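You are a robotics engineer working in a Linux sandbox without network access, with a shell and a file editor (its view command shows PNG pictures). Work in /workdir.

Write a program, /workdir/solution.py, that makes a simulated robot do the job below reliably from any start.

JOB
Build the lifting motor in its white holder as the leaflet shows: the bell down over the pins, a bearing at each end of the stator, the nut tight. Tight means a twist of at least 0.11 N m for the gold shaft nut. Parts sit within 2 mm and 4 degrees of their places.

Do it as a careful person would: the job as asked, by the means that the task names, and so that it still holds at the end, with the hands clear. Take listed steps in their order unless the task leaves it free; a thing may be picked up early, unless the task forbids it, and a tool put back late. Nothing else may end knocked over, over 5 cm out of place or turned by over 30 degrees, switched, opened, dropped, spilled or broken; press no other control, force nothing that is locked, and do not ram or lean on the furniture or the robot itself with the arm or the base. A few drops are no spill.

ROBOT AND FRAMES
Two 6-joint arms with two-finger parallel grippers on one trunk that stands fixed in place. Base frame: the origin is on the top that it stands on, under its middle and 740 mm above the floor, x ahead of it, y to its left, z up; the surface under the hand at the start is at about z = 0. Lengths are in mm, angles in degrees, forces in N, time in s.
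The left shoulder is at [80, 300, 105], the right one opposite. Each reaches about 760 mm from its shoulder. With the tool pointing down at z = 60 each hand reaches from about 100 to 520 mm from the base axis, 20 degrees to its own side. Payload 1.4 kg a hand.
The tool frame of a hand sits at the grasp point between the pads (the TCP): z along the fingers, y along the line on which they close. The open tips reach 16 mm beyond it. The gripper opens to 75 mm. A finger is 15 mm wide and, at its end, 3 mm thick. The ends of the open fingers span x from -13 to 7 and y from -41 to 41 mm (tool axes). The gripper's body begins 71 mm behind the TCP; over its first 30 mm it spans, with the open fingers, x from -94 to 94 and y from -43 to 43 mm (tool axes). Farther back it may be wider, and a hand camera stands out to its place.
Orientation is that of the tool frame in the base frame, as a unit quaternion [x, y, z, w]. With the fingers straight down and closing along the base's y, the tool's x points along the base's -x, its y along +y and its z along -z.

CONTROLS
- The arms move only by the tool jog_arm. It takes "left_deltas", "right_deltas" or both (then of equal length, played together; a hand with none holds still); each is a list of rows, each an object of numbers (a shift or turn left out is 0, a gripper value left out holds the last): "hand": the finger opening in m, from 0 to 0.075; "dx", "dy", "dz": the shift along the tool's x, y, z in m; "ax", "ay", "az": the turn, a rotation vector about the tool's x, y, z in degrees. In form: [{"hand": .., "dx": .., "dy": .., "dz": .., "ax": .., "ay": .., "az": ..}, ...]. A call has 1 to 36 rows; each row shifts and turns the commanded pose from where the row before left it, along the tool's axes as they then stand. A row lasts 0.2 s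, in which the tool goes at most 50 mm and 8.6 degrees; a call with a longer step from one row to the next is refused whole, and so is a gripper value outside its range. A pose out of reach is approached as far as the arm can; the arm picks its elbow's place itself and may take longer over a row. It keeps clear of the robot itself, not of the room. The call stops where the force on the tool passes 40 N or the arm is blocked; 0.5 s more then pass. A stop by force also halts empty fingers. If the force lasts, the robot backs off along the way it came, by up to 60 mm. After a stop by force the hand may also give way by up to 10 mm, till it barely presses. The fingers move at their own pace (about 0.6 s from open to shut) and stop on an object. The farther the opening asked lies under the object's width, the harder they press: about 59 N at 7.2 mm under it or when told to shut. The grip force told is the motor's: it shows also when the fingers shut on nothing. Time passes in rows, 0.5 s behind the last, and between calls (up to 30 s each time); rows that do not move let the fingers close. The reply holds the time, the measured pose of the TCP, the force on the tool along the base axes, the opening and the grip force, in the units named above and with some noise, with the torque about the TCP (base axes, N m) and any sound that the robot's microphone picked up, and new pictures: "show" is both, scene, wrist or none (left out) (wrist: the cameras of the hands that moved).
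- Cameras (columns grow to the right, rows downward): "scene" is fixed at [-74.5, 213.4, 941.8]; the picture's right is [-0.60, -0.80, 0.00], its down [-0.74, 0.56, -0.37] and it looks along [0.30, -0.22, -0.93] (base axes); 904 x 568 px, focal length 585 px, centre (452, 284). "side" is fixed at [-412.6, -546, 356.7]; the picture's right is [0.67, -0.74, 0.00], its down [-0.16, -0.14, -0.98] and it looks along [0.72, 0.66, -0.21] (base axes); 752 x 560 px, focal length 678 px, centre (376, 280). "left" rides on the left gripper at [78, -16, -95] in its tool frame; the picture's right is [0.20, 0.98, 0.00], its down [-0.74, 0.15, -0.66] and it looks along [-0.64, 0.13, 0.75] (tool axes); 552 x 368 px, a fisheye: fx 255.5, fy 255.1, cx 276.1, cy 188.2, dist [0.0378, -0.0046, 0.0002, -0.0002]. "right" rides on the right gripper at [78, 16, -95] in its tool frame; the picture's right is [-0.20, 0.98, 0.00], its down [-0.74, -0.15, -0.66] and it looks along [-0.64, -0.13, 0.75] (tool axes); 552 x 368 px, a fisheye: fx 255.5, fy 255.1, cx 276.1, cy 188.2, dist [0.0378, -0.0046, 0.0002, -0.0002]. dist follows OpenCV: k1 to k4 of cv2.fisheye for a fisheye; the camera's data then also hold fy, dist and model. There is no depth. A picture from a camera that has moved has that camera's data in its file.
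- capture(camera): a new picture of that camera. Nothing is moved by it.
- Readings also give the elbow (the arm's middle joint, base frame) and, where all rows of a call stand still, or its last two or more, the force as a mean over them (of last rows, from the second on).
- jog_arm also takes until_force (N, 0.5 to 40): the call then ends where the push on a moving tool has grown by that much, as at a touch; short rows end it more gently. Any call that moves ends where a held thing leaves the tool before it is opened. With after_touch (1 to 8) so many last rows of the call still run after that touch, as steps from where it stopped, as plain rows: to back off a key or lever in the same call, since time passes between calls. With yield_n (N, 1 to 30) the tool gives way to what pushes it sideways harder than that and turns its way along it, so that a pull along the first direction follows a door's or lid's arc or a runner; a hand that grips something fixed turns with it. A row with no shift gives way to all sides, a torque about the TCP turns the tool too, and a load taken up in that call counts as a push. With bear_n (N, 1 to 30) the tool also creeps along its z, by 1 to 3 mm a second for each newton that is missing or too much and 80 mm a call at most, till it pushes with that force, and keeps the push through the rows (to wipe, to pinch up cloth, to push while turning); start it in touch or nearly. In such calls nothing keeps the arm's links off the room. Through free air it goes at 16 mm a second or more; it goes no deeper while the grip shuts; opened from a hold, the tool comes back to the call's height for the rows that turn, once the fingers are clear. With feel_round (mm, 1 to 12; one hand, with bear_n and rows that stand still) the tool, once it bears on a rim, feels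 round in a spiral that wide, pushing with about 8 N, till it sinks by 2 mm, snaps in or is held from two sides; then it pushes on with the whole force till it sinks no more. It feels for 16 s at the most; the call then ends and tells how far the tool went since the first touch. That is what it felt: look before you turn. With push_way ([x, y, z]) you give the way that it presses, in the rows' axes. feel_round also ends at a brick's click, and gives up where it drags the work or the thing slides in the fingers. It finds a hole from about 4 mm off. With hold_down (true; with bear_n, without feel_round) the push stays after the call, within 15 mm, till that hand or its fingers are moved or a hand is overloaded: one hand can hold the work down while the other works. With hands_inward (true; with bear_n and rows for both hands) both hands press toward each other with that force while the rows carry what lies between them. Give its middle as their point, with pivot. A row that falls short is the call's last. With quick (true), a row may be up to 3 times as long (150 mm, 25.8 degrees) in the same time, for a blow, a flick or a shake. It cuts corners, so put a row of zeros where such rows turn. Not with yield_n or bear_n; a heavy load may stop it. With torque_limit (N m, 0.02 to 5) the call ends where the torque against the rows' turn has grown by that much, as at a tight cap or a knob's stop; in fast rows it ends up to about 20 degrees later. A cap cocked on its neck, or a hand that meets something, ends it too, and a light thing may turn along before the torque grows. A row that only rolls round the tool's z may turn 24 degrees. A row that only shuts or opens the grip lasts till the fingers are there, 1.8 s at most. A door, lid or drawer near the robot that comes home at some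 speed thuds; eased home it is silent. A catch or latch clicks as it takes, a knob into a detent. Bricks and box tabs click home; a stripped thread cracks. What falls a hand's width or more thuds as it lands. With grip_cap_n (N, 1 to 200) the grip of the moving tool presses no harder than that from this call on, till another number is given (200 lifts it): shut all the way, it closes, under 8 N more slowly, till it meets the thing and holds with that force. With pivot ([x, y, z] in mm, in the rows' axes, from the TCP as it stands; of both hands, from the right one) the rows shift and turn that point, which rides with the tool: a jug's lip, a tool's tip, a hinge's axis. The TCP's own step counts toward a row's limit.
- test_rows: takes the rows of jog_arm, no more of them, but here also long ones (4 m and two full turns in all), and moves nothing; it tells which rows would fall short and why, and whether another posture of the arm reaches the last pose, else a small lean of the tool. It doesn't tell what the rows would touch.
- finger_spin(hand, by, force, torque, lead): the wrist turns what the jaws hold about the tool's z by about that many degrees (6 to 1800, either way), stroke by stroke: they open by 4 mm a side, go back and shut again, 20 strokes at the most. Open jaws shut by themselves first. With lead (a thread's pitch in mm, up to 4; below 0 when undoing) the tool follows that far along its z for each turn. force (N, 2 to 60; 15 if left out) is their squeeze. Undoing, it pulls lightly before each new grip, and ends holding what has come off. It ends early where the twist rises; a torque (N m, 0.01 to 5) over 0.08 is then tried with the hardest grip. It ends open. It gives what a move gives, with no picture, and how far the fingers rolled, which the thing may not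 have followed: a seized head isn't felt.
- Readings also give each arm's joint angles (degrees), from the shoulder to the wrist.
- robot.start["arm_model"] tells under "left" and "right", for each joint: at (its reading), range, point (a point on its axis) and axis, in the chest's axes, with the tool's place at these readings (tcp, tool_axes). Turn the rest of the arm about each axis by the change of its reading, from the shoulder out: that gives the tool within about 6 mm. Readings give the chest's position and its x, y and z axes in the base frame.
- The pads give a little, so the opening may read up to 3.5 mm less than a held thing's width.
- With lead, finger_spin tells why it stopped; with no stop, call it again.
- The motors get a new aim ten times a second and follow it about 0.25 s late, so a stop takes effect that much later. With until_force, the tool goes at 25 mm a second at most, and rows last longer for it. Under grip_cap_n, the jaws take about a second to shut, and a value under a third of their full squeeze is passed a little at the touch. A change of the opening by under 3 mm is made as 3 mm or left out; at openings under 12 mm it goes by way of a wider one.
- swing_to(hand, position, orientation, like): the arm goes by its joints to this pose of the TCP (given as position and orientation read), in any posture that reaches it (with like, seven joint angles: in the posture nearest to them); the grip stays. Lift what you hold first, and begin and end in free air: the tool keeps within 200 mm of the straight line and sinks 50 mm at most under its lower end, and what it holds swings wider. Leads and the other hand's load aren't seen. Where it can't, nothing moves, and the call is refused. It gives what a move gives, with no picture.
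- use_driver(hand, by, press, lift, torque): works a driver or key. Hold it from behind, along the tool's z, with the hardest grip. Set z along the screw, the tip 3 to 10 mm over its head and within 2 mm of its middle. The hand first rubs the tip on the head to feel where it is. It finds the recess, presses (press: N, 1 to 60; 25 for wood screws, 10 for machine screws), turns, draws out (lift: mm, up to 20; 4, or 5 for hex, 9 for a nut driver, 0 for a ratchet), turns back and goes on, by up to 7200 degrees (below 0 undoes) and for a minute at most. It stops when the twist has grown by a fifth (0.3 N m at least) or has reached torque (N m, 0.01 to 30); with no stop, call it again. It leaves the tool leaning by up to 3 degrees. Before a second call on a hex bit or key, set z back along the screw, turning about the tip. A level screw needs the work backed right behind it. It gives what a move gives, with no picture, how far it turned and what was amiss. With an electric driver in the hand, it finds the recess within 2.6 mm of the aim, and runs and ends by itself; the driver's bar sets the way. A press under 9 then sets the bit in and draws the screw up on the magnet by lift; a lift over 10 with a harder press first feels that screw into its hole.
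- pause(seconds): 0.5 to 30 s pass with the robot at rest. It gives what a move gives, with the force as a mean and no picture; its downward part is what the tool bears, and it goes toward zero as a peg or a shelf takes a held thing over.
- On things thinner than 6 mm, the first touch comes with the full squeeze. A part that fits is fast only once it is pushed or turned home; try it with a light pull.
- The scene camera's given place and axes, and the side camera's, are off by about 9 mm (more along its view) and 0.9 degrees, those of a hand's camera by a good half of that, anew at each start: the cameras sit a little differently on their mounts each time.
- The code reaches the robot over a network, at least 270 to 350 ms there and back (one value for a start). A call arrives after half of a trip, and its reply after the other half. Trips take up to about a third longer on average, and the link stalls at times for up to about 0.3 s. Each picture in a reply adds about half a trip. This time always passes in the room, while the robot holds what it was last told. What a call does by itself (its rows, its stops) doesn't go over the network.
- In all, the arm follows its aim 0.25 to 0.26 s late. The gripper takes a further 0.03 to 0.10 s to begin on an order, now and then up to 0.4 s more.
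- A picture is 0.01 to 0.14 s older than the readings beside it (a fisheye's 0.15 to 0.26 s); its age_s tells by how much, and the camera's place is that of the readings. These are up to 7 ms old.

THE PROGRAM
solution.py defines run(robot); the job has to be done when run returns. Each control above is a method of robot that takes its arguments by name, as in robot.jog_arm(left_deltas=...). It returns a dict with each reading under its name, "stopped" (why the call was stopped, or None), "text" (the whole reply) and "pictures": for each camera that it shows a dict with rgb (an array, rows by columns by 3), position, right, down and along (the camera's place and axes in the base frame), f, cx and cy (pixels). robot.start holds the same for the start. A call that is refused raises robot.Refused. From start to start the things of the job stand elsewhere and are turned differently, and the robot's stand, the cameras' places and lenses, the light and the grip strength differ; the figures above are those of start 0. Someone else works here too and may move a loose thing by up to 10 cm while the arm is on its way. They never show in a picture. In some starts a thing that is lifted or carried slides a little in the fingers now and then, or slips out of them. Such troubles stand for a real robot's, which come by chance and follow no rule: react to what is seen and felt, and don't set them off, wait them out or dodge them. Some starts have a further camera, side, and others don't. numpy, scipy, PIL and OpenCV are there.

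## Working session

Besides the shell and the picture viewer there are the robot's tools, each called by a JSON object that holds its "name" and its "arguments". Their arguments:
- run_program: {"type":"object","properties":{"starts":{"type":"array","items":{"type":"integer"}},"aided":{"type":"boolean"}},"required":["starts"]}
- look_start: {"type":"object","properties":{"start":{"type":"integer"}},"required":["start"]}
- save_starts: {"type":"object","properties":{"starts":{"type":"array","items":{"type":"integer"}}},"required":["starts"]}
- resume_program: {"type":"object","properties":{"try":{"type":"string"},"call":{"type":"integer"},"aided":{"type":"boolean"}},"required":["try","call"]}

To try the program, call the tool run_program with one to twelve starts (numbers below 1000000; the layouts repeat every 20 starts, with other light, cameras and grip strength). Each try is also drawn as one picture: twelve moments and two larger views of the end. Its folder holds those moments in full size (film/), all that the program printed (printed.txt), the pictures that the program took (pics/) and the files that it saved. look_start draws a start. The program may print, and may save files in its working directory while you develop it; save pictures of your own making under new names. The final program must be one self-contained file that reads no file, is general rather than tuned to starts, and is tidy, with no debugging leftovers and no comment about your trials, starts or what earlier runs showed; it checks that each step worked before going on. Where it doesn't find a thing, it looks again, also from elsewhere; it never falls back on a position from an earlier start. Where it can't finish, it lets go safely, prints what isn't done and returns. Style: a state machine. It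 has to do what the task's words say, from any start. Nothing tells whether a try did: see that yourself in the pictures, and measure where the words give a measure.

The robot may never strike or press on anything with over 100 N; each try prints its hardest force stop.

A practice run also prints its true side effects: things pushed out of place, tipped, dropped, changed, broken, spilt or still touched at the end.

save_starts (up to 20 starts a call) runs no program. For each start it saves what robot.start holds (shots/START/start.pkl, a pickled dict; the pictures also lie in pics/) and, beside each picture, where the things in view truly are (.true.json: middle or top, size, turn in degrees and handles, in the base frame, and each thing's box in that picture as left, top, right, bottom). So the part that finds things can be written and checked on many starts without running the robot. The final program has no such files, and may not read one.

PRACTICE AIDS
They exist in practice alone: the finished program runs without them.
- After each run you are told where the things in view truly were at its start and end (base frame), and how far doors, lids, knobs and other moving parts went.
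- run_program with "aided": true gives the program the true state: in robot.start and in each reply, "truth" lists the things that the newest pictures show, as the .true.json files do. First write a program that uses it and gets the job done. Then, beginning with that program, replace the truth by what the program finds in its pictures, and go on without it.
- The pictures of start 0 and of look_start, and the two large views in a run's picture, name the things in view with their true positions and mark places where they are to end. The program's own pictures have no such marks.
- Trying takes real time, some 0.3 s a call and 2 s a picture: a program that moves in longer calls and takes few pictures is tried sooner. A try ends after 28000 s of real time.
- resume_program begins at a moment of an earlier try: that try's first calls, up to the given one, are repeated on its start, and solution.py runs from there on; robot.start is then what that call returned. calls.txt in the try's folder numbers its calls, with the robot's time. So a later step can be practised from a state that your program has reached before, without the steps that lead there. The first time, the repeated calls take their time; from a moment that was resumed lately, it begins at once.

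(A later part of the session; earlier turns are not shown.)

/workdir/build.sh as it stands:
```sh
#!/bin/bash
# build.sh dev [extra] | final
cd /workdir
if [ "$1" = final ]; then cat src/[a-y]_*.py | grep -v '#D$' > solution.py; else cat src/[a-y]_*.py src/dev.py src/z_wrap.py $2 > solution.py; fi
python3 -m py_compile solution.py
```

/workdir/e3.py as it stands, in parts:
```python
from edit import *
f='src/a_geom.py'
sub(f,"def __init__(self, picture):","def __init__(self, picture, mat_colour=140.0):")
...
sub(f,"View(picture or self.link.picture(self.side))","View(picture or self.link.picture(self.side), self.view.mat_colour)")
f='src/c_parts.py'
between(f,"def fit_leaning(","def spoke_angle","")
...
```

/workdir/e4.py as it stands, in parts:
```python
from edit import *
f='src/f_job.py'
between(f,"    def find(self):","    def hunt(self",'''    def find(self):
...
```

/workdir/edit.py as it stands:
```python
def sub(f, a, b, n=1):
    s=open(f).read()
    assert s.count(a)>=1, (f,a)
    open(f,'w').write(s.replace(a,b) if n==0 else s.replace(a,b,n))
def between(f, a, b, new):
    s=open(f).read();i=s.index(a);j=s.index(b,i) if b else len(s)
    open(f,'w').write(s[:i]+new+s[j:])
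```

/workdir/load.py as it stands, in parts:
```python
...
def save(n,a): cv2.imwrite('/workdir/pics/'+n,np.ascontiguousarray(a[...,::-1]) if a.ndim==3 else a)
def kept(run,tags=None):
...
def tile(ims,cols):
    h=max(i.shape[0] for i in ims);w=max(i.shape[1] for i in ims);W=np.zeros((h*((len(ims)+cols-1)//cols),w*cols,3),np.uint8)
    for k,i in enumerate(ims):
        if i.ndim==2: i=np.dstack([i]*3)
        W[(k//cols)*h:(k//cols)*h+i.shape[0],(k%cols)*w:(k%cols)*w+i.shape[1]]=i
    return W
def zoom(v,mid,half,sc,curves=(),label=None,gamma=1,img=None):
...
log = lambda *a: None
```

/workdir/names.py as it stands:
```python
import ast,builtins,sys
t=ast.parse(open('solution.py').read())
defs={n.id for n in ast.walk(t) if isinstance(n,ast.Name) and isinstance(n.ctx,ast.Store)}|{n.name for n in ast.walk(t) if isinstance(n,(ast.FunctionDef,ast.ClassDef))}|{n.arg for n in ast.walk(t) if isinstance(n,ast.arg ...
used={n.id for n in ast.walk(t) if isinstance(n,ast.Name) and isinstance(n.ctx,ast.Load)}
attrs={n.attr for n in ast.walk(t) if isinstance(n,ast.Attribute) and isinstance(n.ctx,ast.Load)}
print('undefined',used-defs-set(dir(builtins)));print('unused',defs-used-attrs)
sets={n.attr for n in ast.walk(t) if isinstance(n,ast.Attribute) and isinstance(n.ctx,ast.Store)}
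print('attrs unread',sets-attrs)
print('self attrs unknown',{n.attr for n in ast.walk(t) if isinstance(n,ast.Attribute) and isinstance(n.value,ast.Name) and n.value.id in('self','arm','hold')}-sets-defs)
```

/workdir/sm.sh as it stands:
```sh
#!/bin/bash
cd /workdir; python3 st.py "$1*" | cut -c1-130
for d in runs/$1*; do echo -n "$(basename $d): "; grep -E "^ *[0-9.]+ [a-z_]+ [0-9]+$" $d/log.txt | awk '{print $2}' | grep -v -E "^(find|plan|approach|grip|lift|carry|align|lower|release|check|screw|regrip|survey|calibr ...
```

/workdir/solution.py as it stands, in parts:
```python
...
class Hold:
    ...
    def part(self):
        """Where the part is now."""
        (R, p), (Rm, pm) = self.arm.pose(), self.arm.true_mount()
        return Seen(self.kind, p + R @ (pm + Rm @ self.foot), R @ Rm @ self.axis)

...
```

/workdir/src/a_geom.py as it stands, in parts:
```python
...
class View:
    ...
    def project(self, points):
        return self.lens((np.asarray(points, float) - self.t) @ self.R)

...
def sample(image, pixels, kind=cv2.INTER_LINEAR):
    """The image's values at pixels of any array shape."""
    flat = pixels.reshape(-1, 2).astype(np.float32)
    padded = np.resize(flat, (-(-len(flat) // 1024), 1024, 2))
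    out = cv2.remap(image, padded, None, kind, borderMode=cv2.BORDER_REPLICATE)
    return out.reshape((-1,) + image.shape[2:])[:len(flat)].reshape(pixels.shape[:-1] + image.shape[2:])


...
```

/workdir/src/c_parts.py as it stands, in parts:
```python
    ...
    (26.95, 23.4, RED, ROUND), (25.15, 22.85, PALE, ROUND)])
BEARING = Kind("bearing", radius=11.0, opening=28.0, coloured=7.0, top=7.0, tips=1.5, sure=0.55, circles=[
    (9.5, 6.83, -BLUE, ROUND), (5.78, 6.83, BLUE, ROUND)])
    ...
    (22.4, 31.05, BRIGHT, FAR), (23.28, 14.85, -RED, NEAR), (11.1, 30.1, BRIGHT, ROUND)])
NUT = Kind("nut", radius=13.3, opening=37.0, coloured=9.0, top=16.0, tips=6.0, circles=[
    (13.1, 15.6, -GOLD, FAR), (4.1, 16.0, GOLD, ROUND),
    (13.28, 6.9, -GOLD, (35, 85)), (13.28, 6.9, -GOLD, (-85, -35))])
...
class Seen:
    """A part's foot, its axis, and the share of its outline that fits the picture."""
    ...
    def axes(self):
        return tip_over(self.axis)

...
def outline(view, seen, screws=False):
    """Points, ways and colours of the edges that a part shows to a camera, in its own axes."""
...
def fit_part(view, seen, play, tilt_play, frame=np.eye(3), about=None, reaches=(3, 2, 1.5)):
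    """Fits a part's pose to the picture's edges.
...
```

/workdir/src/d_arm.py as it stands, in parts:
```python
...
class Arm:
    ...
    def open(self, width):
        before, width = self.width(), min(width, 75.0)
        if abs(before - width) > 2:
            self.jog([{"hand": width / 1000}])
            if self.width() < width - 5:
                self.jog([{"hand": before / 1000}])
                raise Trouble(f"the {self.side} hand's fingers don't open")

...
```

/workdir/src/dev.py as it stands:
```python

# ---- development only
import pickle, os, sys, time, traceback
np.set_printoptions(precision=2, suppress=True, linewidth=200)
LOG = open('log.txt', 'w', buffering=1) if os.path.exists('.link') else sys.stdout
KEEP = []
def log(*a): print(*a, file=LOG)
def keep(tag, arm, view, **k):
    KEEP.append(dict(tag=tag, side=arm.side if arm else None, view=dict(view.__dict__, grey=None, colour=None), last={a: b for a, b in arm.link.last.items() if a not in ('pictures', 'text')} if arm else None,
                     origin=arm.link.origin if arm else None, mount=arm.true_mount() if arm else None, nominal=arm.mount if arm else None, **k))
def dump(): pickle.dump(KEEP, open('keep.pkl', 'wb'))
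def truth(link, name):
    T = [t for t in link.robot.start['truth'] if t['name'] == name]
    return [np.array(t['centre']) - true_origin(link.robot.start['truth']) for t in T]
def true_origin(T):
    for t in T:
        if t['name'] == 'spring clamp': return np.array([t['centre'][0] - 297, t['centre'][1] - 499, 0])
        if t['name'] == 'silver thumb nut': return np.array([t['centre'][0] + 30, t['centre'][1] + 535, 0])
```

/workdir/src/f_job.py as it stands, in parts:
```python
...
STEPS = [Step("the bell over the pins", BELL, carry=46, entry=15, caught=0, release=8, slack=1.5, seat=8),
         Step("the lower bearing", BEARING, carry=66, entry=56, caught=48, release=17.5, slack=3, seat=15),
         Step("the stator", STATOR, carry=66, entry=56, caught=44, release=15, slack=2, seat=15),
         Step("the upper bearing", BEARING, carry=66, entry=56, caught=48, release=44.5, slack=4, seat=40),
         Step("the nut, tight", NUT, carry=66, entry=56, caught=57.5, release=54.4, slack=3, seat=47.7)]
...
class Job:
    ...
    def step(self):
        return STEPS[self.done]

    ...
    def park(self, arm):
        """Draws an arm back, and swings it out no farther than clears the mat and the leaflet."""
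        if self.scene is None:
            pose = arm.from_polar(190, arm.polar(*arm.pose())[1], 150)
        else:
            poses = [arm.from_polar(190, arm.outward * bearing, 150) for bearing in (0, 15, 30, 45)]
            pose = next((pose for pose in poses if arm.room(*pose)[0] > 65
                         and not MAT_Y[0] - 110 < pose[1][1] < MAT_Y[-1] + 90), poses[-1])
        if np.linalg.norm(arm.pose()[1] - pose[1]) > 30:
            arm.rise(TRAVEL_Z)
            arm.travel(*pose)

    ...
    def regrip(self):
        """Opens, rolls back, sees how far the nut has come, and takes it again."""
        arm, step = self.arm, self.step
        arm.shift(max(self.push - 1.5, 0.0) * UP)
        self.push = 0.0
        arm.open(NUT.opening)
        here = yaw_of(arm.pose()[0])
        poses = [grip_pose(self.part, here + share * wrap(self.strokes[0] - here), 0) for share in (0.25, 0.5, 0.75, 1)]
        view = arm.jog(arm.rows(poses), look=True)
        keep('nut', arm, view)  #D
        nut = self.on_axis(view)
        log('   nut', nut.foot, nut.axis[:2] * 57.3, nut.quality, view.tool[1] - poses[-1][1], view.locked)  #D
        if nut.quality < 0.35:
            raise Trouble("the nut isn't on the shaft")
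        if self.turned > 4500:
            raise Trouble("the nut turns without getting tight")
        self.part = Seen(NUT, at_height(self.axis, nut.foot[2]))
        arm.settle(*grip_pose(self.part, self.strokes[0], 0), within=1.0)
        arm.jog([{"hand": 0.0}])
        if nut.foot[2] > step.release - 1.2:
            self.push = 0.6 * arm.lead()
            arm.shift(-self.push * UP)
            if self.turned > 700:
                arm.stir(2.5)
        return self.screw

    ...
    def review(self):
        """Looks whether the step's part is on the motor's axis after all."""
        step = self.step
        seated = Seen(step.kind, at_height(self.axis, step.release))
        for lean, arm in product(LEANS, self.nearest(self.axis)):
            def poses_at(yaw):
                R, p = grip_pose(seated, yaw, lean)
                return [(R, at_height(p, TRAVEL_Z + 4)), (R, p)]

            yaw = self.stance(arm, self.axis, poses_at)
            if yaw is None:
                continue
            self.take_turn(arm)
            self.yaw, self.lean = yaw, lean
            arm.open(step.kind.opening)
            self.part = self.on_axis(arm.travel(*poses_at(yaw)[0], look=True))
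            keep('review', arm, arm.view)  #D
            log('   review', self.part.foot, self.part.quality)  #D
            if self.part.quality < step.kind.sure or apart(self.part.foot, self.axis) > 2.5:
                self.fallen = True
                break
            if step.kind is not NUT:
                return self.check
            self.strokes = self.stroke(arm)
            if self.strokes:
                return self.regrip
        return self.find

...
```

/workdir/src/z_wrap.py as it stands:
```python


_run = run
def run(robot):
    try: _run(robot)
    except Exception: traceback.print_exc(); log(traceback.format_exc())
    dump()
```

{"name": "run_program", "arguments": {"starts": [56,57,58,59,60,61,62,63,64,65,66,67]}}

```text
start 56: the program ran to its end; ended at 727 s after 408 calls; force stops 0; side effects: none; picture: runs/031_start56/film.png
truly, at the start (base frame, mm): red motor bell middle [116.0, -3.0, 24.0], turned -12.0 degrees; ball bearing middle [389.0, 192.0, 24.0], turned -87.0 degrees; wound stator middle [78.0, -85.0, 16.0], turned -170.0 degrees; ball bearing middle [395.0, 92.0, 24.0], turned -87.0 degrees; gold shaft nut middle [392.0, 142.0, 28.0], turned 93.0 degrees; green cell middle [284.0, -411.0, 41.0], turned 90.0 degrees; bearing peg board middle [392.0, 142.0, 13.0], turned -87.0 degrees; green cell middle [284.0, -457.0, 41.0], turned 90.0 degrees; leaflet middle [565.0, -128.0, 133.0], turned -86.0 degrees; wooden cell rack middle [284.0, -480.0, 15.0], turned -90.0 degrees; green cell middle [284.0, -503.0, 41.0], turned 90.0 degrees; spring clamp middle [531.0, 489.0, 13.0], turned 125.0 degrees; green cell middle [284.0, -549.0, 41.0], turned 90.0 degrees; silver thumb nut middle [204.0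, -545.0, 8.0], turned 90.0 degrees; leaflet middle [538.0, -680.0, 133.0], turned -90.0 degrees; white pack shell middle [249.0, -680.0, 49.0], turned -90.0 degrees
truly, at the end (base frame, mm): red motor bell middle [234.0, -10.0, 32.0], turned -44.0 degrees; ball bearing middle [234.0, -10.0, 19.0], turned -145.0 degrees; wound stator middle [234.0, -10.0, 31.0], turned -131.0 degrees; ball bearing middle [234.0, -10.0, 43.0], turned -41.0 degrees; gold shaft nut middle [234.0, -10.0, 56.0], turned 39.0 degrees; green cell middle [284.0, -411.0, 41.0], turned 90.0 degrees; green cell middle [284.0, -457.0, 41.0], turned 90.0 degrees; green cell middle [284.0, -503.0, 41.0], turned 90.0 degrees; wooden cell rack middle [284.0, -480.0, 15.0], turned -90.0 degrees; silver thumb nut middle [204.0, -545.0, 8.0], turned 90.0 degrees; white pack shell middle [249.0, -680.0, 49.0], turned -90.0 degrees; bearing peg board middle [392.0, 142.0, 13.0], turned -87.0 degrees; spring clamp middle [531.0, 489.0, 13.0], turned 125.0 degrees; leaflet middle [538.0, -680.0, 133.0], turned -90.0 degrees; leaflet middle [565.0, -128.0, 133.0], turned -86.0 degrees
The nut takes a twist of 0.33 N m.
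The motor is built and the nut is tight.

start 57: the program ran to its end; ended at 675 s after 353 calls; force stops 0; side effects: none; picture: runs/031_start57/film.png
truly, at the start (base frame, mm): red motor bell middle [125.0, 53.0, 24.0], turned 148.0 degrees; ball bearing middle [370.0, 83.0, 24.0], turned -110.0 degrees; wound stator middle [77.0, -141.0, 16.0], turned 128.0 degrees; ball bearing middle [336.0, -11.0, 24.0], turned -110.0 degrees; gold shaft nut middle [353.0, 36.0, 28.0], turned 70.0 degrees; spring clamp middle [531.0, 389.0, 13.0], turned 125.0 degrees; leaflet middle [581.0, -129.0, 133.0], turned -91.0 degrees; green cell middle [284.0, -511.0, 41.0], turned 90.0 degrees; bearing peg board middle [353.0, 36.0, 13.0], turned -110.0 degrees; green cell middle [284.0, -557.0, 41.0], turned 90.0 degrees; wooden cell rack middle [284.0, -580.0, 15.0], turned -90.0 degrees; green cell middle [284.0, -603.0, 41.0], turned 90.0 degrees; green cell middle [284.0, -649.0, 41.0], turned 90.0 degrees; silver thumb nut middle [204.0, -645.0, 8.0], turned 90.0 degrees
truly, at the end (base frame, mm): red motor bell middle [234.0, -110.0, 32.0], turned 136.0 degrees; ball bearing middle [234.0, -110.0, 19.0], turned 122.0 degrees; wound stator middle [234.0, -110.0, 31.0], turned 115.0 degrees; ball bearing middle [234.0, -110.0, 43.0], turned -121.0 degrees; gold shaft nut middle [234.0, -110.0, 56.0], turned -150.0 degrees; green cell middle [284.0, -511.0, 41.0], turned 90.0 degrees; green cell middle [284.0, -557.0, 41.0], turned 90.0 degrees; wooden cell rack middle [284.0, -580.0, 15.0], turned -90.0 degrees; green cell middle [284.0, -603.0, 41.0], turned 90.0 degrees; silver thumb nut middle [204.0, -645.0, 8.0], turned 90.0 degrees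; green cell middle [284.0, -649.0, 41.0], turned 90.0 degrees; bearing peg board middle [353.0, 36.0, 13.0], turned -110.0 degrees; spring clamp middle [531.0, 389.0, 13.0], turned 125.0 degrees; white pack shell middle [249.0, -780.0, 49.0], turned -90.0 degrees
The nut takes a twist of 0.32 N m.
The motor is built and the nut is tight.

start 58: the program ran to its end; ended at 663 s after 363 calls; force stops 0; side effects: none; picture: runs/031_start58/film.png
truly, at the start (base frame, mm): red motor bell middle [258.0, 139.0, 24.0], turned -83.0 degrees; ball bearing middle [313.0, 318.0, 24.0], turned -110.0 degrees; wound stator middle [122.0, -105.0, 16.0], turned -3.0 degrees; ball bearing middle [279.0, 224.0, 24.0], turned -110.0 degrees; gold shaft nut middle [296.0, 271.0, 28.0], turned 70.0 degrees; bearing peg board middle [296.0, 271.0, 13.0], turned -110.0 degrees; green cell middle [334.0, -411.0, 41.0], turned 90.0 degrees; leaflet middle [500.0, -145.0, 133.0], turned -83.0 degrees; green cell middle [334.0, -457.0, 41.0], turned 90.0 degrees; wooden cell rack middle [334.0, -480.0, 15.0], turned -90.0 degrees; green cell middle [334.0, -503.0, 41.0], turned 90.0 degrees; green cell middle [334.0, -549.0, 41.0], turned 90.0 degrees; spring clamp middle [581.0, 489.0, 13.0], turned 125.0 degrees; silver thumb nut middle [254.0, -545.0, 8.0], turned 90.0 degrees; white pack shell middle [299.0, -680.0, 49.0], turned -90.0 degrees; leaflet middle [588.0, -680.0, 133.0], turned -90.0 degrees
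truly, at the end (base frame, mm): red motor bell middle [284.0, -10.0, 32.0], turned -104.0 degrees; ball bearing middle [284.0, -10.0, 43.0], turned 171.0 degrees; wound stator middle [284.0, -10.0, 31.0], turned -38.0 degrees; ball bearing middle [284.0, -10.0, 19.0], turned -158.0 degrees; gold shaft nut middle [284.0, -10.0, 56.0], turned 61.0 degrees; green cell middle [334.0, -411.0, 41.0], turned 90.0 degrees; green cell middle [334.0, -457.0, 41.0], turned 90.0 degrees; green cell middle [334.0, -503.0, 41.0], turned 90.0 degrees; wooden cell rack middle [334.0, -480.0, 15.0], turned -90.0 degrees; bearing peg board middle [295.0, 271.0, 13.0], turned -110.0 degrees; silver thumb nut middle [254.0, -545.0, 8.0], turned 90.0 degrees; green cell middle [334.0, -549.0, 41.0], turned 90.0 degrees; white pack shell middle [299.0, -680.0, 49.0], turned -90.0 degrees; leaflet middle [500.0, -145.0, 133.0], turned -83.0 degrees; spring clamp middle [581.0, 489.0, 13.0], turned 125.0 degrees
The nut takes a twist of 0.30 N m.
The motor is built and the nut is tight.

start 59: the program ran to its end; ended at 679 s after 378 calls; force stops 0; side effects: none; picture: runs/031_start59/film.png
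truly, at the start (base frame, mm): red motor bell middle [222.0, 96.0, 24.0], turned 135.0 degrees; ball bearing middle [346.0, 260.0, 24.0], turned -105.0 degrees; wound stator middle [142.0, -184.0, 16.0], turned -125.0 degrees; ball bearing middle [320.0, 164.0, 24.0], turned -105.0 degrees; gold shaft nut middle [333.0, 212.0, 28.0], turned 75.0 degrees; bearing peg board middle [333.0, 212.0, 13.0], turned -105.0 degrees; green cell middle [334.0, -411.0, 41.0], turned 90.0 degrees; green cell middle [334.0, -457.0, 41.0], turned 90.0 degrees; wooden cell rack middle [334.0, -480.0, 15.0], turned -90.0 degrees; green cell middle [334.0, -503.0, 41.0], turned 90.0 degrees; green cell middle [334.0, -549.0, 41.0], turned 90.0 degrees; spring clamp middle [581.0, 489.0, 13.0], turned 125.0 degrees; silver thumb nut middle [254.0, -545.0, 8.0], turned 90.0 degrees; leaflet middle [550.0, 22.0, 133.0], turned -100.0 degrees; white pack shell middle [299.0, -680.0, 49.0], turned -90.0 degrees; leaflet middle [588.0, -680.0, 133.0], turned -90.0 degrees
truly, at the end (base frame, mm): red motor bell middle [284.0, -10.0, 32.0], turned 76.0 degrees; ball bearing middle [284.0, -10.0, 43.0], turned -168.0 degrees; wound stator middle [284.0, -9.0, 31.0], turned -78.0 degrees; ball bearing middle [284.0, -10.0, 19.0], turned -145.0 degrees; gold shaft nut middle [284.0, -10.0, 56.0], turned 88.0 degrees; green cell middle [334.0, -411.0, 41.0], turned 90.0 degrees; green cell middle [334.0, -457.0, 41.0], turned 90.0 degrees; green cell middle [334.0, -503.0, 41.0], turned 90.0 degrees; wooden cell rack middle [334.0, -480.0, 15.0], turned -90.0 degrees; silver thumb nut middle [254.0, -545.0, 8.0], turned 90.0 degrees; green cell middle [334.0, -549.0, 41.0], turned 90.0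 degrees; bearing peg board middle [333.0, 212.0, 13.0], turned -105.0 degrees; white pack shell middle [299.0, -680.0, 49.0], turned -90.0 degrees; spring clamp middle [581.0, 489.0, 13.0], turned 125.0 degrees
The nut takes a twist of 0.34 N m.
The motor is built and the nut is tight.

start 60: the program ran to its end; ended at 659 s after 356 calls; force stops 0; side effects: none; picture: runs/031_start60/film.png
truly, at the start (base frame, mm): red motor bell middle [126.0, 89.0, 24.0], turned 170.0 degrees; ball bearing middle [300.0, 207.0, 24.0], turned -81.0 degrees; wound stator middle [239.0, -194.0, 16.0], turned 83.0 degrees; ball bearing middle [317.0, 108.0, 24.0], turned -81.0 degrees; gold shaft nut middle [308.0, 158.0, 28.0], turned 99.0 degrees; leaflet middle [531.0, -169.0, 133.0], turned -105.0 degrees; bearing peg board middle [308.0, 158.0, 13.0], turned -81.0 degrees; spring clamp middle [531.0, 439.0, 13.0], turned 125.0 degrees; green cell middle [284.0, -461.0, 41.0], turned 90.0 degrees; green cell middle [284.0, -507.0, 41.0], turned 90.0 degrees; wooden cell rack middle [284.0, -530.0, 15.0], turned -90.0 degrees; green cell middle [284.0, -553.0, 41.0], turned 90.0 degrees; green cell middle [284.0, -599.0, 41.0], turned 90.0 degrees; silver thumb nut middle [204.0, -595.0, 8.0], turned 90.0 degrees
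truly, at the end (base frame, mm): red motor bell middle [234.0, -60.0, 32.0], turned 136.0 degrees; ball bearing middle [234.0, -60.0, 19.0], turned -160.0 degrees; wound stator middle [234.0, -60.0, 31.0], turned 90.0 degrees; ball bearing middle [234.0, -60.0, 43.0], turned -149.0 degrees; gold shaft nut middle [234.0, -60.0, 56.0], turned 105.0 degrees; green cell middle [284.0, -461.0, 41.0], turned 90.0 degrees; green cell middle [284.0, -507.0, 41.0], turned 90.0 degrees; green cell middle [284.0, -553.0, 41.0], turned 90.0 degrees; wooden cell rack middle [284.0, -530.0, 15.0], turned -90.0 degrees; green cell middle [284.0, -599.0, 41.0], turned 90.0 degrees; bearing peg board middle [308.0, 157.0, 13.0], turned -81.0 degrees; white pack shell middle [249.0, -730.0, 49.0], turned -90.0 degrees; spring clamp middle [531.0, 439.0, 13.0], turned 125.0 degrees; leaflet middle [531.0, -169.0, 133.0], turned -105.0 degrees
The nut takes a twist of 0.29 N m.
The motor is built and the nut is tight.

start 61: the program ran to its end; ended at 732 s after 402 calls; force stops 0; side effects: none; picture: runs/031_start61/film.png
truly, at the start (base frame, mm): red motor bell middle [93.0, 73.0, 24.0], turned -113.0 degrees; ball bearing middle [190.0, 231.0, 24.0], turned -98.0 degrees; wound stator middle [208.0, -164.0, 16.0], turned 92.0 degrees; ball bearing middle [177.0, 132.0, 24.0], turned -98.0 degrees; gold shaft nut middle [184.0, 182.0, 28.0], turned 82.0 degrees; green cell middle [234.0, -461.0, 41.0], turned 90.0 degrees; green cell middle [234.0, -507.0, 41.0], turned 90.0 degrees; green cell middle [234.0, -553.0, 41.0], turned 90.0 degrees; wooden cell rack middle [234.0, -530.0, 15.0], turned -90.0 degrees; green cell middle [234.0, -599.0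, 41.0], turned 90.0 degrees; silver thumb nut middle [154.0, -595.0, 8.0], turned 90.0 degrees; spring clamp middle [481.0, 439.0, 13.0], turned 125.0 degrees; bearing peg board middle [184.0, 182.0, 13.0], turned -98.0 degrees; leaflet middle [354.0, -211.0, 133.0], turned -92.0 degrees; white pack shell middle [199.0, -730.0, 49.0], turned -90.0 degrees; leaflet middle [488.0, -730.0, 133.0], turned -90.0 degrees
truly, at the end (base frame, mm): red motor bell middle [184.0, -60.0, 32.0], turned -164.0 degrees; ball bearing middle [184.0, -60.0, 19.0], turned -136.0 degrees; wound stator middle [185.0, -60.0, 31.0], turned 17.0 degrees; ball bearing middle [184.0, -60.0, 43.0], turned -133.0 degrees; gold shaft nut middle [184.0, -60.0, 56.0], turned 107.0 degrees; green cell middle [234.0, -461.0, 41.0], turned 90.0 degrees; green cell middle [234.0, -507.0, 41.0], turned 90.0 degrees; green cell middle [234.0, -553.0, 41.0], turned 90.0 degrees; wooden cell rack middle [234.0, -530.0, 15.0], turned -90.0 degrees; green cell middle [234.0, -599.0, 41.0], turned 90.0 degrees; silver thumb nut middle [154.0, -595.0, 8.0], turned 90.0 degrees; bearing peg board middle [183.0, 182.0, 13.0], turned -98.0 degrees; leaflet middle [354.0, -211.0, 133.0], turned -92.0 degrees; spring clamp middle [481.0, 439.0, 13.0], turned 125.0 degrees; white pack shell middle [199.0, -730.0, 49.0], turned -90.0 degrees; leaflet middle [488.0, -730.0, 133.0], turned -90.0 degrees
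The nut takes a twist of 0.35 N m.
The motor is built and the nut is tight.

start 62: the program ran to its end; ended at 714 s after 437 calls; force stops 0; side effects: none; picture: runs/031_start62/film.png
truly, at the start (base frame, mm): red motor bell middle [179.0, 102.0, 24.0], turned -45.0 degrees; ball bearing middle [373.0, 274.0, 24.0], turned -80.0 degrees; wound stator middle [344.0, -200.0, 16.0], turned 129.0 degrees; ball bearing middle [390.0, 175.0, 24.0], turned -80.0 degrees; gold shaft nut middle [382.0, 224.0, 28.0], turned 100.0 degrees; bearing peg board middle [382.0, 224.0, 13.0], turned -80.0 degrees; green cell middle [334.0, -411.0, 41.0], turned 90.0 degrees; green cell middle [334.0, -457.0, 41.0], turned 90.0 degrees; wooden cell rack middle [334.0, -480.0, 15.0], turned -90.0 degrees; green cell middle [334.0, -503.0, 41.0], turned 90.0 degrees; green cell middle [334.0, -549.0, 41.0], turned 90.0 degrees; spring clamp middle [581.0, 489.0, 13.0], turned 125.0 degrees; silver thumb nut middle [254.0, -545.0, 8.0], turned 90.0 degrees; leaflet middle [605.0, 62.0, 133.0], turned -84.0 degrees; white pack shell middle [299.0, -680.0, 49.0], turned -90.0 degrees; leaflet middle [588.0, -680.0, 133.0], turned -90.0 degrees
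truly, at the end (base frame, mm): red motor bell middle [284.0, -10.0, 32.0], turned -44.0 degrees; ball bearing middle [284.0, -10.0, 19.0], turned -154.0 degrees; wound stator middle [283.0, -10.0, 31.0], turned 141.0 degrees; ball bearing middle [284.0, -10.0, 43.0], turned -130.0 degrees; gold shaft nut middle [284.0, -10.0, 56.0], turned 92.0 degrees; green cell middle [334.0, -411.0, 41.0], turned 90.0 degrees; green cell middle [334.0, -457.0, 41.0], turned 90.0 degrees; green cell middle [334.0, -503.0, 41.0], turned 90.0 degrees; wooden cell rack middle [334.0, -480.0, 15.0], turned -90.0 degrees; silver thumb nut middle [254.0, -545.0, 8.0], turned 90.0 degrees; green cell middle [334.0, -549.0, 41.0], turned 90.0 degrees; bearing peg board middle [382.0, 224.0, 13.0], turned -80.0 degrees; white pack shell middle [299.0, -680.0, 49.0], turned -90.0 degrees; spring clamp middle [581.0, 489.0, 13.0], turned 125.0 degrees
The nut takes a twist of 0.33 N m.
The motor is built and the nut is tight.

start 63: the program ran to its end; ended at 681 s after 346 calls; force stops 0; side effects: none; picture: runs/031_start63/film.png
truly, at the start (base frame, mm): red motor bell middle [118.0, -67.0, 24.0], turned 41.0 degrees; ball bearing middle [114.0, 119.0, 24.0], turned -57.0 degrees; wound stator middle [287.0, -134.0, 16.0], turned -45.0 degrees; ball bearing middle [169.0, 35.0, 24.0], turned -57.0 degrees; gold shaft nut middle [141.0, 77.0, 28.0], turned 123.0 degrees; leaflet middle [513.0, -238.0, 133.0], turned -95.0 degrees; spring clamp middle [481.0, 339.0, 13.0], turned 125.0 degrees; green cell middle [234.0, -561.0, 41.0], turned 90.0 degrees; bearing peg board middle [141.0, 77.0, 13.0], turned -57.0 degrees; wooden cell rack middle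 [234.0, -630.0, 15.0], turned -90.0 degrees
truly, at the end (base frame, mm): red motor bell middle [184.0, -160.0, 32.0], turned 16.0 degrees; ball bearing middle [184.0, -160.0, 43.0], turned -124.0 degrees; wound stator middle [184.0, -160.0, 31.0], turned -67.0 degrees; ball bearing middle [184.0, -160.0, 19.0], turned -116.0 degrees; gold shaft nut middle [184.0, -160.0, 56.0], turned 127.0 degrees; green cell middle [234.0, -561.0, 41.0], turned 90.0 degrees; green cell middle [234.0, -607.0, 41.0], turned 90.0 degrees; wooden cell rack middle [234.0, -630.0, 15.0], turned -90.0 degrees; green cell middle [234.0, -653.0, 41.0], turned 90.0 degrees; spring clamp middle [481.0, 339.0, 13.0], turned 125.0 degrees; bearing peg board middle [141.0, 77.0, 13.0], turned -57.0 degrees; green cell middle [234.0, -699.0, 41.0], turned 90.0 degrees; silver thumb nut middle [154.0, -695.0, 8.0], turned 90.0 degrees; leaflet middle [513.0, -238.0, 133.0], turned -95.0 degrees; white pack shell middle [199.0, -830.0, 49.0], turned -90.0 degrees
The nut takes a twist of 0.23 N m.
The motor is built and the nut is tight.

start 64: the program ran to its end; ended at 738 s after 426 calls; force stops 0; side effects: none; picture: runs/031_start64/film.png
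truly, at the start (base frame, mm): red motor bell middle [262.0, 63.0, 24.0], turned 8.0 degrees; ball bearing middle [319.0, 258.0, 24.0], turned -122.0 degrees; wound stator middle [160.0, -202.0, 16.0], turned -153.0 degrees; ball bearing middle [265.0, 174.0, 24.0], turned -122.0 degrees; gold shaft nut middle [292.0, 216.0, 28.0], turned 58.0 degrees; bearing peg board middle [292.0, 216.0, 13.0], turned -122.0 degrees; green cell middle [334.0, -461.0, 41.0], turned 90.0 degrees; green cell middle [334.0, -507.0, 41.0], turned 90.0 degrees; leaflet middle [561.0, -100.0, 133.0], turned -91.0 degrees; spring clamp middle [581.0, 439.0, 13.0], turned 125.0 degrees; wooden cell rack middle [334.0, -530.0, 15.0], turned -90.0 degrees; green cell middle [334.0, -553.0, 41.0], turned 90.0 degrees; green cell middle [334.0, -599.0, 41.0], turned 90.0 degrees; silver thumb nut middle [254.0, -595.0, 8.0], turned 90.0 degrees
truly, at the end (base frame, mm): red motor bell middle [284.0, -60.0, 32.0], turned -44.0 degrees; ball bearing middle [284.0, -60.0, 43.0], turned 102.0 degrees; wound stator middle [284.0, -60.0, 31.0], turned -109.0 degrees; ball bearing middle [284.0, -60.0, 19.0], turned 116.0 degrees; gold shaft nut middle [284.0, -60.0, 56.0], turned 54.0 degrees; green cell middle [334.0, -461.0, 41.0], turned 90.0 degrees; green cell middle [334.0, -507.0, 41.0], turned 90.0 degrees; green cell middle [334.0, -553.0, 41.0], turned 90.0 degrees; bearing peg board middle [292.0, 216.0, 13.0], turned -122.0 degrees; wooden cell rack middle [334.0, -530.0, 15.0], turned -90.0 degrees; silver thumb nut middle [254.0, -595.0, 8.0], turned 90.0 degrees; green cell middle [334.0, -599.0, 41.0], turned 90.0 degrees; white pack shell middle [299.0, -730.0, 49.0],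 turned -90.0 degrees; spring clamp middle [581.0, 439.0, 13.0], turned 125.0 degrees
The nut takes a twist of 0.36 N m.
The motor is built and the nut is tight.

start 65: the program ran to its end; ended at 661 s after 361 calls; force stops 0; side effects: none; picture: runs/031_start65/film.png
truly, at the start (base frame, mm): red motor bell middle [230.0, 127.0, 24.0], turned 174.0 degrees; ball bearing middle [248.0, 305.0, 24.0], turned -62.0 degrees; wound stator middle [68.0, -86.0, 16.0], turned -150.0 degrees; ball bearing middle [295.0, 216.0, 24.0], turned -62.0 degrees; gold shaft nut middle [272.0, 261.0, 28.0], turned 118.0 degrees; green cell middle [234.0, -411.0, 41.0], turned 90.0 degrees; bearing peg board middle [272.0, 261.0, 13.0], turned -62.0 degrees; leaflet middle [414.0, -141.0, 133.0], turned -79.0 degrees; green cell middle [234.0, -457.0, 41.0], turned 90.0 degrees; wooden cell rack middle [234.0, -480.0, 15.0], turned -90.0 degrees; green cell middle [234.0, -503.0, 41.0], turned 90.0 degrees; spring clamp middle [481.0, 489.0, 13.0], turned 125.0 degrees; green cell middle [234.0, -549.0, 41.0], turned 90.0 degrees; silver thumb nut middle [154.0, -545.0, 8.0], turned 90.0 degrees; white pack shell middle [199.0, -680.0, 49.0], turned -90.0 degrees; leaflet middle [488.0, -680.0, 133.0], turned -90.0 degrees
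truly, at the end (base frame, mm): red motor bell middle [184.0, -10.0, 32.0], turned -164.0 degrees; ball bearing middle [184.0, -10.0, 43.0], turned -160.0 degrees; wound stator middle [184.0, -10.0, 31.0], turned -124.0 degrees; ball bearing middle [184.0, -10.0, 19.0], turned -127.0 degrees; gold shaft nut middle [184.0, -10.0, 56.0], turned 100.0 degrees; green cell middle [234.0, -411.0, 41.0], turned 90.0 degrees; green cell middle [234.0, -457.0, 41.0], turned 90.0 degrees; green cell middle [234.0, -503.0, 41.0], turned 90.0 degrees; wooden cell rack middle [234.0, -480.0, 15.0], turned -90.0 degrees; green cell middle [234.0, -549.0, 41.0], turned 90.0 degrees; silver thumb nut middle [154.0, -545.0, 8.0], turned 90.0 degrees; bearing peg board middle [272.0, 261.0, 13.0], turned -62.0 degrees; white pack shell middle [199.0, -680.0, 49.0], turned -90.0 degrees; spring clamp middle [481.0, 489.0, 13.0], turned 125.0 degrees; leaflet middle [414.0, -141.0, 133.0], turned -79.0 degrees; leaflet middle [488.0, -680.0, 133.0], turned -90.0 degrees
The nut takes a twist of 0.26 N m.
The motor is built and the nut is tight.

start 66: the program ran to its end; ended at 762 s after 438 calls; force stops 0; side effects: none; picture: runs/031_start66/film.png
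truly, at the start (base frame, mm): red motor bell middle [121.0, -88.0, 24.0], turned -59.0 degrees; ball bearing middle [386.0, 183.0, 24.0], turned -109.0 degrees; wound stator middle [392.0, -254.0, 16.0], turned -138.0 degrees; ball bearing middle [355.0, 88.0, 24.0], turned -109.0 degrees; gold shaft nut middle [371.0, 135.0, 28.0], turned 71.0 degrees; bearing peg board middle [371.0, 135.0, 13.0], turned -109.0 degrees; spring clamp middle [581.0, 389.0, 13.0], turned 125.0 degrees; green cell middle [334.0, -511.0, 41.0], turned 90.0 degrees; leaflet middle [583.0, -120.0, 133.0], turned -96.0 degrees; green cell middle [334.0, -557.0, 41.0], turned 90.0 degrees; wooden cell rack middle [334.0, -580.0, 15.0], turned -90.0 degrees; green cell middle [334.0, -603.0, 41.0], turned 90.0 degrees; green cell middle [334.0, -649.0, 41.0], turned 90.0 degrees; silver thumb nut middle [254.0, -645.0, 8.0], turned 90.0 degrees
truly, at the end (base frame, mm): red motor bell middle [284.0, -110.0, 32.0], turned -44.0 degrees; ball bearing middle [284.0, -110.0, 43.0], turned -168.0 degrees; wound stator middle [284.0, -110.0, 31.0], turned -179.0 degrees; ball bearing middle [284.0, -110.0, 19.0], turned -137.0 degrees; gold shaft nut middle [284.0, -110.0, 56.0], turned 74.0 degrees; green cell middle [334.0, -511.0, 41.0], turned 90.0 degrees; green cell middle [334.0, -557.0, 41.0], turned 90.0 degrees; wooden cell rack middle [334.0, -580.0, 15.0], turned -90.0 degrees; green cell middle [334.0, -603.0, 41.0], turned 90.0 degrees; bearing peg board middle [370.0, 136.0, 13.0], turned -108.0 degrees; silver thumb nut middle [254.0, -645.0, 8.0], turned 90.0 degrees; green cell middle [334.0, -649.0, 41.0], turned 90.0 degrees; spring clamp middle [581.0, 389.0, 13.0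], turned 125.0 degrees; white pack shell middle [299.0, -780.0, 49.0], turned -90.0 degrees
The nut takes a twist of 0.39 N m.
The motor is built and the nut is tight.

start 67: the program ran to its end; ended at 784 s after 454 calls; force stops 0; side effects: none; picture: runs/031_start67/film.png
truly, at the start (base frame, mm): red motor bell middle [198.0, -22.0, 24.0], turned -55.0 degrees; ball bearing middle [263.0, 216.0, 24.0], turned -68.0 degrees; wound stator middle [311.0, -303.0, 16.0], turned 137.0 degrees; ball bearing middle [301.0, 124.0, 24.0], turned -68.0 degrees; gold shaft nut middle [282.0, 170.0, 28.0], turned 112.0 degrees; bearing peg board middle [282.0, 170.0, 13.0], turned -68.0 degrees; leaflet middle [545.0, -119.0, 133.0], turned -89.0 degrees; spring clamp middle [581.0, 389.0, 13.0], turned 125.0 degrees; green cell middle [334.0, -511.0, 41.0], turned 90.0 degrees; green cell middle [334.0, -557.0, 41.0], turned 90.0 degrees; wooden cell rack middle [334.0, -580.0, 15.0], turned -90.0 degrees; green cell middle [334.0, -603.0, 41.0], turned 90.0 degrees; green cell middle [334.0, -649.0, 41.0], turned 90.0 degrees; silver thumb nut middle [254.0, -645.0, 8.0], turned 90.0 degrees
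truly, at the end (base frame, mm): red motor bell middle [284.0, -110.0, 32.0], turned -104.0 degrees; ball bearing middle [284.0, -110.0, 43.0], turned -108.0 degrees; wound stator middle [284.0, -110.0, 31.0], turned 158.0 degrees; ball bearing middle [284.0, -110.0, 19.0], turned -113.0 degrees; gold shaft nut middle [284.0, -110.0, 56.0], turned 70.0 degrees; green cell middle [334.0, -511.0, 41.0], turned 90.0 degrees; green cell middle [334.0, -557.0, 41.0], turned 90.0 degrees; bearing peg board middle [282.0, 171.0, 13.0], turned -69.0 degrees; wooden cell rack middle [334.0, -580.0, 15.0], turned -90.0 degrees; green cell middle [334.0, -603.0, 41.0], turned 90.0 degrees; green cell middle [334.0, -649.0, 41.0], turned 90.0 degrees; spring clamp middle [581.0, 389.0, 13.0], turned 125.0 degrees
The nut takes a twist of 0.30 N m.
The motor is built and the nut is tight.
```

```bash
cd /workdir; ./sm.sh 031; ./build.sh final; cp solution.py good_final_031.py; awk 'length>120' solution.py | wc -l; wc -l solution.py; grep -n -E "log\(|keep\(" solution.py | grep -v "np.log" ; grep -n "#" solution.py | grep -v -- "-----" | cut -c1-125 | head -60
```

```text
SLID 031_start56 bell carry still 2.40 0.66 slid [ 2.52 -0.06  0.3 ] -1.0 0.74 [-0.28 -0.34 -1.17]
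SLID 031_start58 stator carry still 2.12 0.47 slid [ 0.93 -0.02  2.2 ] -2.5 0.79 [-3.44 -3.75 -3.22]
SLID 031_start58 nut lower still 0.82 0.59 slid [ 1.02 -0.01 -0.54] 2.0 0.64 [ 3.11 -3.15  3.94] 
SLID 031_start66 bell lower still 0.84 0.42 slid [-0.29 -0.13 -0.05] -1.2 0.52 [-0.44 -0.78  1.23]
bell 12 drift [1.1 1.9 3.2] max stuck [7 1 0 1 2 0 1]
     031_start61 4.0 first [-0.96, -0.87, 15.02] at [0.33, -0.18, 12.77, 0.1, -0.05]
     031_start64 6.0 first [0.92, 1.07, 17.35] at [0.48, 0.66, 13.45, -0.29, -0.18]
     031_start65 4.0 first [-1.69, 2.75, 14.82] at [0.33, 0.04, 10.73, 0.25, -0.47]
b1 12 drift [0.6 1.2 1.2] max stuck [11  1]
stator 12 drift [1.  1.8 2. ] max stuck [9 3]
b2 12 drift [0.4 1.1 1.3] max stuck [8 4]
nut 12 drift [0.6 0.9 1.5] max stuck [2 8 1 0 1]
     031_start58 4.0 first [0.22, -0.12, 55.21] at [-0.96, 0.24, 55.99, 2.38, 0.42]
031_start56: press_home 0.83/-0.3 0.84/0.4 0.81/0.5 1.00/3.6 0.90/-0.6 0.45/-0.7 searchlocks 0
031_start57: 0.89/-0.5 0.87/0.7 0.88/0.4 0.90/-0.2 0.59/0.1 searchlocks 0
031_start58: press_home 0.82/-0.9 0.84/-0.1 0.82/-0.0 1.00/3.5 0.82/-1.1 0.64/-1.2 searchlocks 0
031_start59: 0.85/-1.0 0.85/0.2 0.91/1.0 0.90/-0.4 0.64/0.8 searchlocks 0
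031_start60: 0.84/0.9 0.89/0.4 0.83/1.2 0.92/-0.1 0.71/-0.2 searchlocks 0
031_start61: 0.81/0.4 0.85/-0.0 0.83/0.6 0.90/-0.9 0.70/-0.3 searchlocks 0
031_start62: 0.82/-0.9 0.82/0.3 0.88/0.7 0.89/0.3 0.66/0.0 searchlocks 0
031_start63: 0.79/-1.0 0.87/0.6 0.86/0.1 0.87/-0.2 0.59/-0.7 searchlocks 0
031_start64: set_down 0.85/-0.2 0.89/0.2 0.96/1.2 0.90/0.3 0.48/-0.4 searchlocks 0
031_start65: 0.89/-1.0 0.89/0.4 0.76/-0.0 0.84/-0.3 0.80/-0.1 searchlocks 0
031_start66: press_home set_down 0.82/-1.0 0.87/0.2 0.83/-0.4 0.93/3.9 0.80/-0.7 0.61/-0.7 searchlocks 0
031_start67: set_down 0.93/-0.5 0.85/0.4 0.85/0.0 0.84/-0.8 0.68/-0.6 searchlocks 0
0
1734 solution.py
76:        self.hidden = np.False_     # which of the mat's points are known not to show
154:# All places are in the work frame: origin on the table under the holder's middle, axes
155:# along the mat's lines.
416:        glare = np.sign(colours[:, 2]) * (seen.kind is BEARING)   # shining steel narrows the blue seal
516:# A finger's outline in the tool's axes; y counts outward from its pad.
559:# How well a surface goes with a pixel that is plain, red, gold, blue, green or black.
563:# A part's rings and tubes, each as (radii, heights, look).
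606:    miss = (offset ** 2).sum(1, keepdims=True) - height ** 2 + b * nearest    # squared, from the axis
661:    if kind is BEARING and axis[2] < 0:     # it is the same either way up
668:# Unknowns of an arm: six joint offsets, shift of its foot, turn and shift of its camera.
670:# Balls (x, y, z, radius) in the tool's axes round the fingers, the body, the wrist, the camera.
695:    # -- readings and model
769:    # -- looking
833:    # -- finding a way
872:    # -- moving
985:PAD = np.array([0.0, 0.0, 11.0])   # the point of the pads, in the tool's axes, that grips
1001:        self.biases = []    # how far a free fit lies from the part while it sits still
1016:        loose = self.kind is not BEARING    # a bearing's size tells too little: it is taken to slide straight down
1068:TRAVEL_Z = 86.0            # TCP height at which the empty fingers clear all the parts
1069:HIGH_Z = 110.0             # TCP height at which a held part clears them, any way up
1070:TABLE = np.array([200.0, 0, 0]), (350, 450)   # middle and half size of the area searched, base frame
1071:LEVELS = {BELL: (0,), STATOR: (0,), BEARING: (20, 0), NUT: (20, 0)}   # on a peg, on the table
1072:SPOKE_PLACE = 30.0         # a spoke's direction when the spokes lie midway between the pins
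1074:MOST_TROUBLES, MOST_SEARCHES = 8, 16    # in one step, before the job is given up
1075:TIGHT = 0.22               # twist to be read beyond the wrist's own friction, N m
1076:# Postures for calibration: height, yaw, and more reach and lean.
1079:MOST_LEAN = 32             # the hand's body just clears the table
1081:# Where a part that stands on something is moved to, in turn, to find its way in.
1095:        self.done = 0               # steps finished
1096:        self.troubles = self.searches = self.retries = 0   # in this step
1097:        self.axis = np.zeros(3)     # where the motor's axis meets the table
1099:        self.rejected = []          # places where a part seemed to be and was not
1100:        self.hunted = []            # places where a fallen part was looked for
1101:        self.yaw = self.lean = 0.0  # the working hand's attitude
1102:        self.vain_yaws = []         # at which it has reached for the part without getting hold of it
1103:        self.lost_at = None         # where the part left the fingers
1104:        self.fallen = False         # whether it left them unasked
1105:        self.before = None          # the scene at the beginning of the step
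1106:        self.passing = False        # whether the part is only being brought into reach
1107:        self.spoke = 0.0            # a spoke of the held bell, from the hand's yaw
1108:        self.push = 0.0             # how far the command lies below the hand that presses
1129:    # -- helpers
1280:    # -- states
1328:        if self.fallen and self.step.kind in (BEARING, NUT):    # a twin or a nut on its head would pass for it
```

```bash
cd /workdir && cat > tn.py <<'E'
from load import *
import re
rows=[]
for d in sorted(glob.glob('runs/02[47]*')+glob.glob('runs/03[01]*')):
    q=[float(re.match(r'\s+nut \[.*?\] \[.*?\] ([\d.]+)',l).group(1)) for l in open(d+'/log.txt') if l.startswith('   nut')]
    if q: rows.append((min(q),np.median(q),os.path.basename(d),int(np.argmin(q))))
rows.sort();print([(round(a,2),round(b,2),c) for a,b,c,_ in rows[:8]],len(rows))
ims=[]
def add(v,lab):
    s=max((fit_part(v,Seen(NUT,[0,0,z]),(1,1,3),3) for z in (47.7,50.2,52.7,55.2)),key=lambda s:s.quality)
    P,_,_=outline(v,s);ims.append(zoom(v,v.project(s.foot+[0,0,11.]),36,3.5,[v.project(s.foot+P@s.axes().T)],label=f'{lab} {s.quality:.2f}'))
for _,_,n,i in rows[:4]+rows[-1:]: add(kept(n,['nut'])[i]['view'],n[4:])
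for n in ('031_start56','031_start64','031_start65'): add(kept(n,['check'])[-1]['view'],n[4:]+' chk')
save('m.png',tile(ims,4))
E
OMP_NUM_THREADS=1 python3 tn.py
```

```text
[(0.54, np.float64(0.64), '024_start25'), (0.54, np.float64(0.66), '024_start21'), (0.54, np.float64(0.66), '031_start59'), (0.55, np.float64(0.61), '027_start35'), (0.55, np.float64(0.7), '024_start22'), (0.57, np.float64(0.66), '030_start47'), (0.57, np.float64(0.68), '031_start62'), (0.57, np.float64(0.7), '030_start42')] 47
```

View /workdir/pics/m.png

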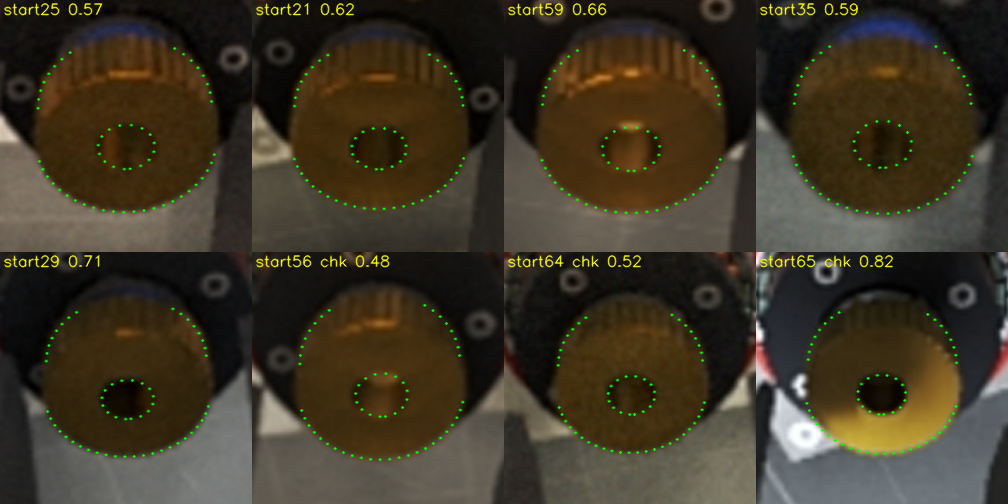

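```bash
cd /workdir && python3 - <<'E'
from edit import *
sub('src/a_geom.py',"(-(-len(flat) // 1024), 1024, 2)","(len(flat) // 1024 + 1, 1024, 2)")
f='src/c_parts.py'
sub(f,"sure=0.55,","sure=0.5,")
sub(f,"top=16.0, tips=6.0, circles=[","top=16.0, tips=6.0, sure=0.33, circles=[")
f='src/f_job.py'
sub(f,"if self.part.quality < step.kind.sure or apart","if self.part.quality < step.kind.sure + 0.08 or apart")
sub(f,"        if nut.quality < 0.35:\n","        if nut.quality < NUT.sure:\n")
sub(f,'''        if self.scene is None:
            return self.survey
        if not all(''','''        if self.done == len(STEPS):
            return self.clear
        if self.scene is None:
            return self.survey
        if not all(''')
E
./build.sh final; python3 names.py; awk 'length>120' solution.py | wc -l; python3 - <<'E'
import sys; sys.path.insert(0,'/workdir')
import numpy as np, solution as s
print(s.sample(np.zeros((10,10,3),np.float32),np.zeros((0,2))).shape, s.sample(np.ones((10,10),np.float32),np.zeros((1024,2))).shape)
E
python3 -m pyflakes solution.py 2>&1 | head -5; grep -n -i -E "start[0-9]|trial|debug|TODO|open\(" solution.py | grep -v "arm.open\|def open" | cut -c1-120
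```

```text
undefined set()
unused {'_', '__init__'}
attrs unread set()
self attrs unknown set()
0
(0, 3) (1024,)
python3.13: No module named pyflakes
372:    """How well the picture has these edges; pixels has a leading axis of trial placings."""
601:    """For trial poses of a part, the surface that each ray meets first; -1 where it meets none."""
647:        scores = np.array([score(*trials)[0] for trials in zip(middles, axes)])
```

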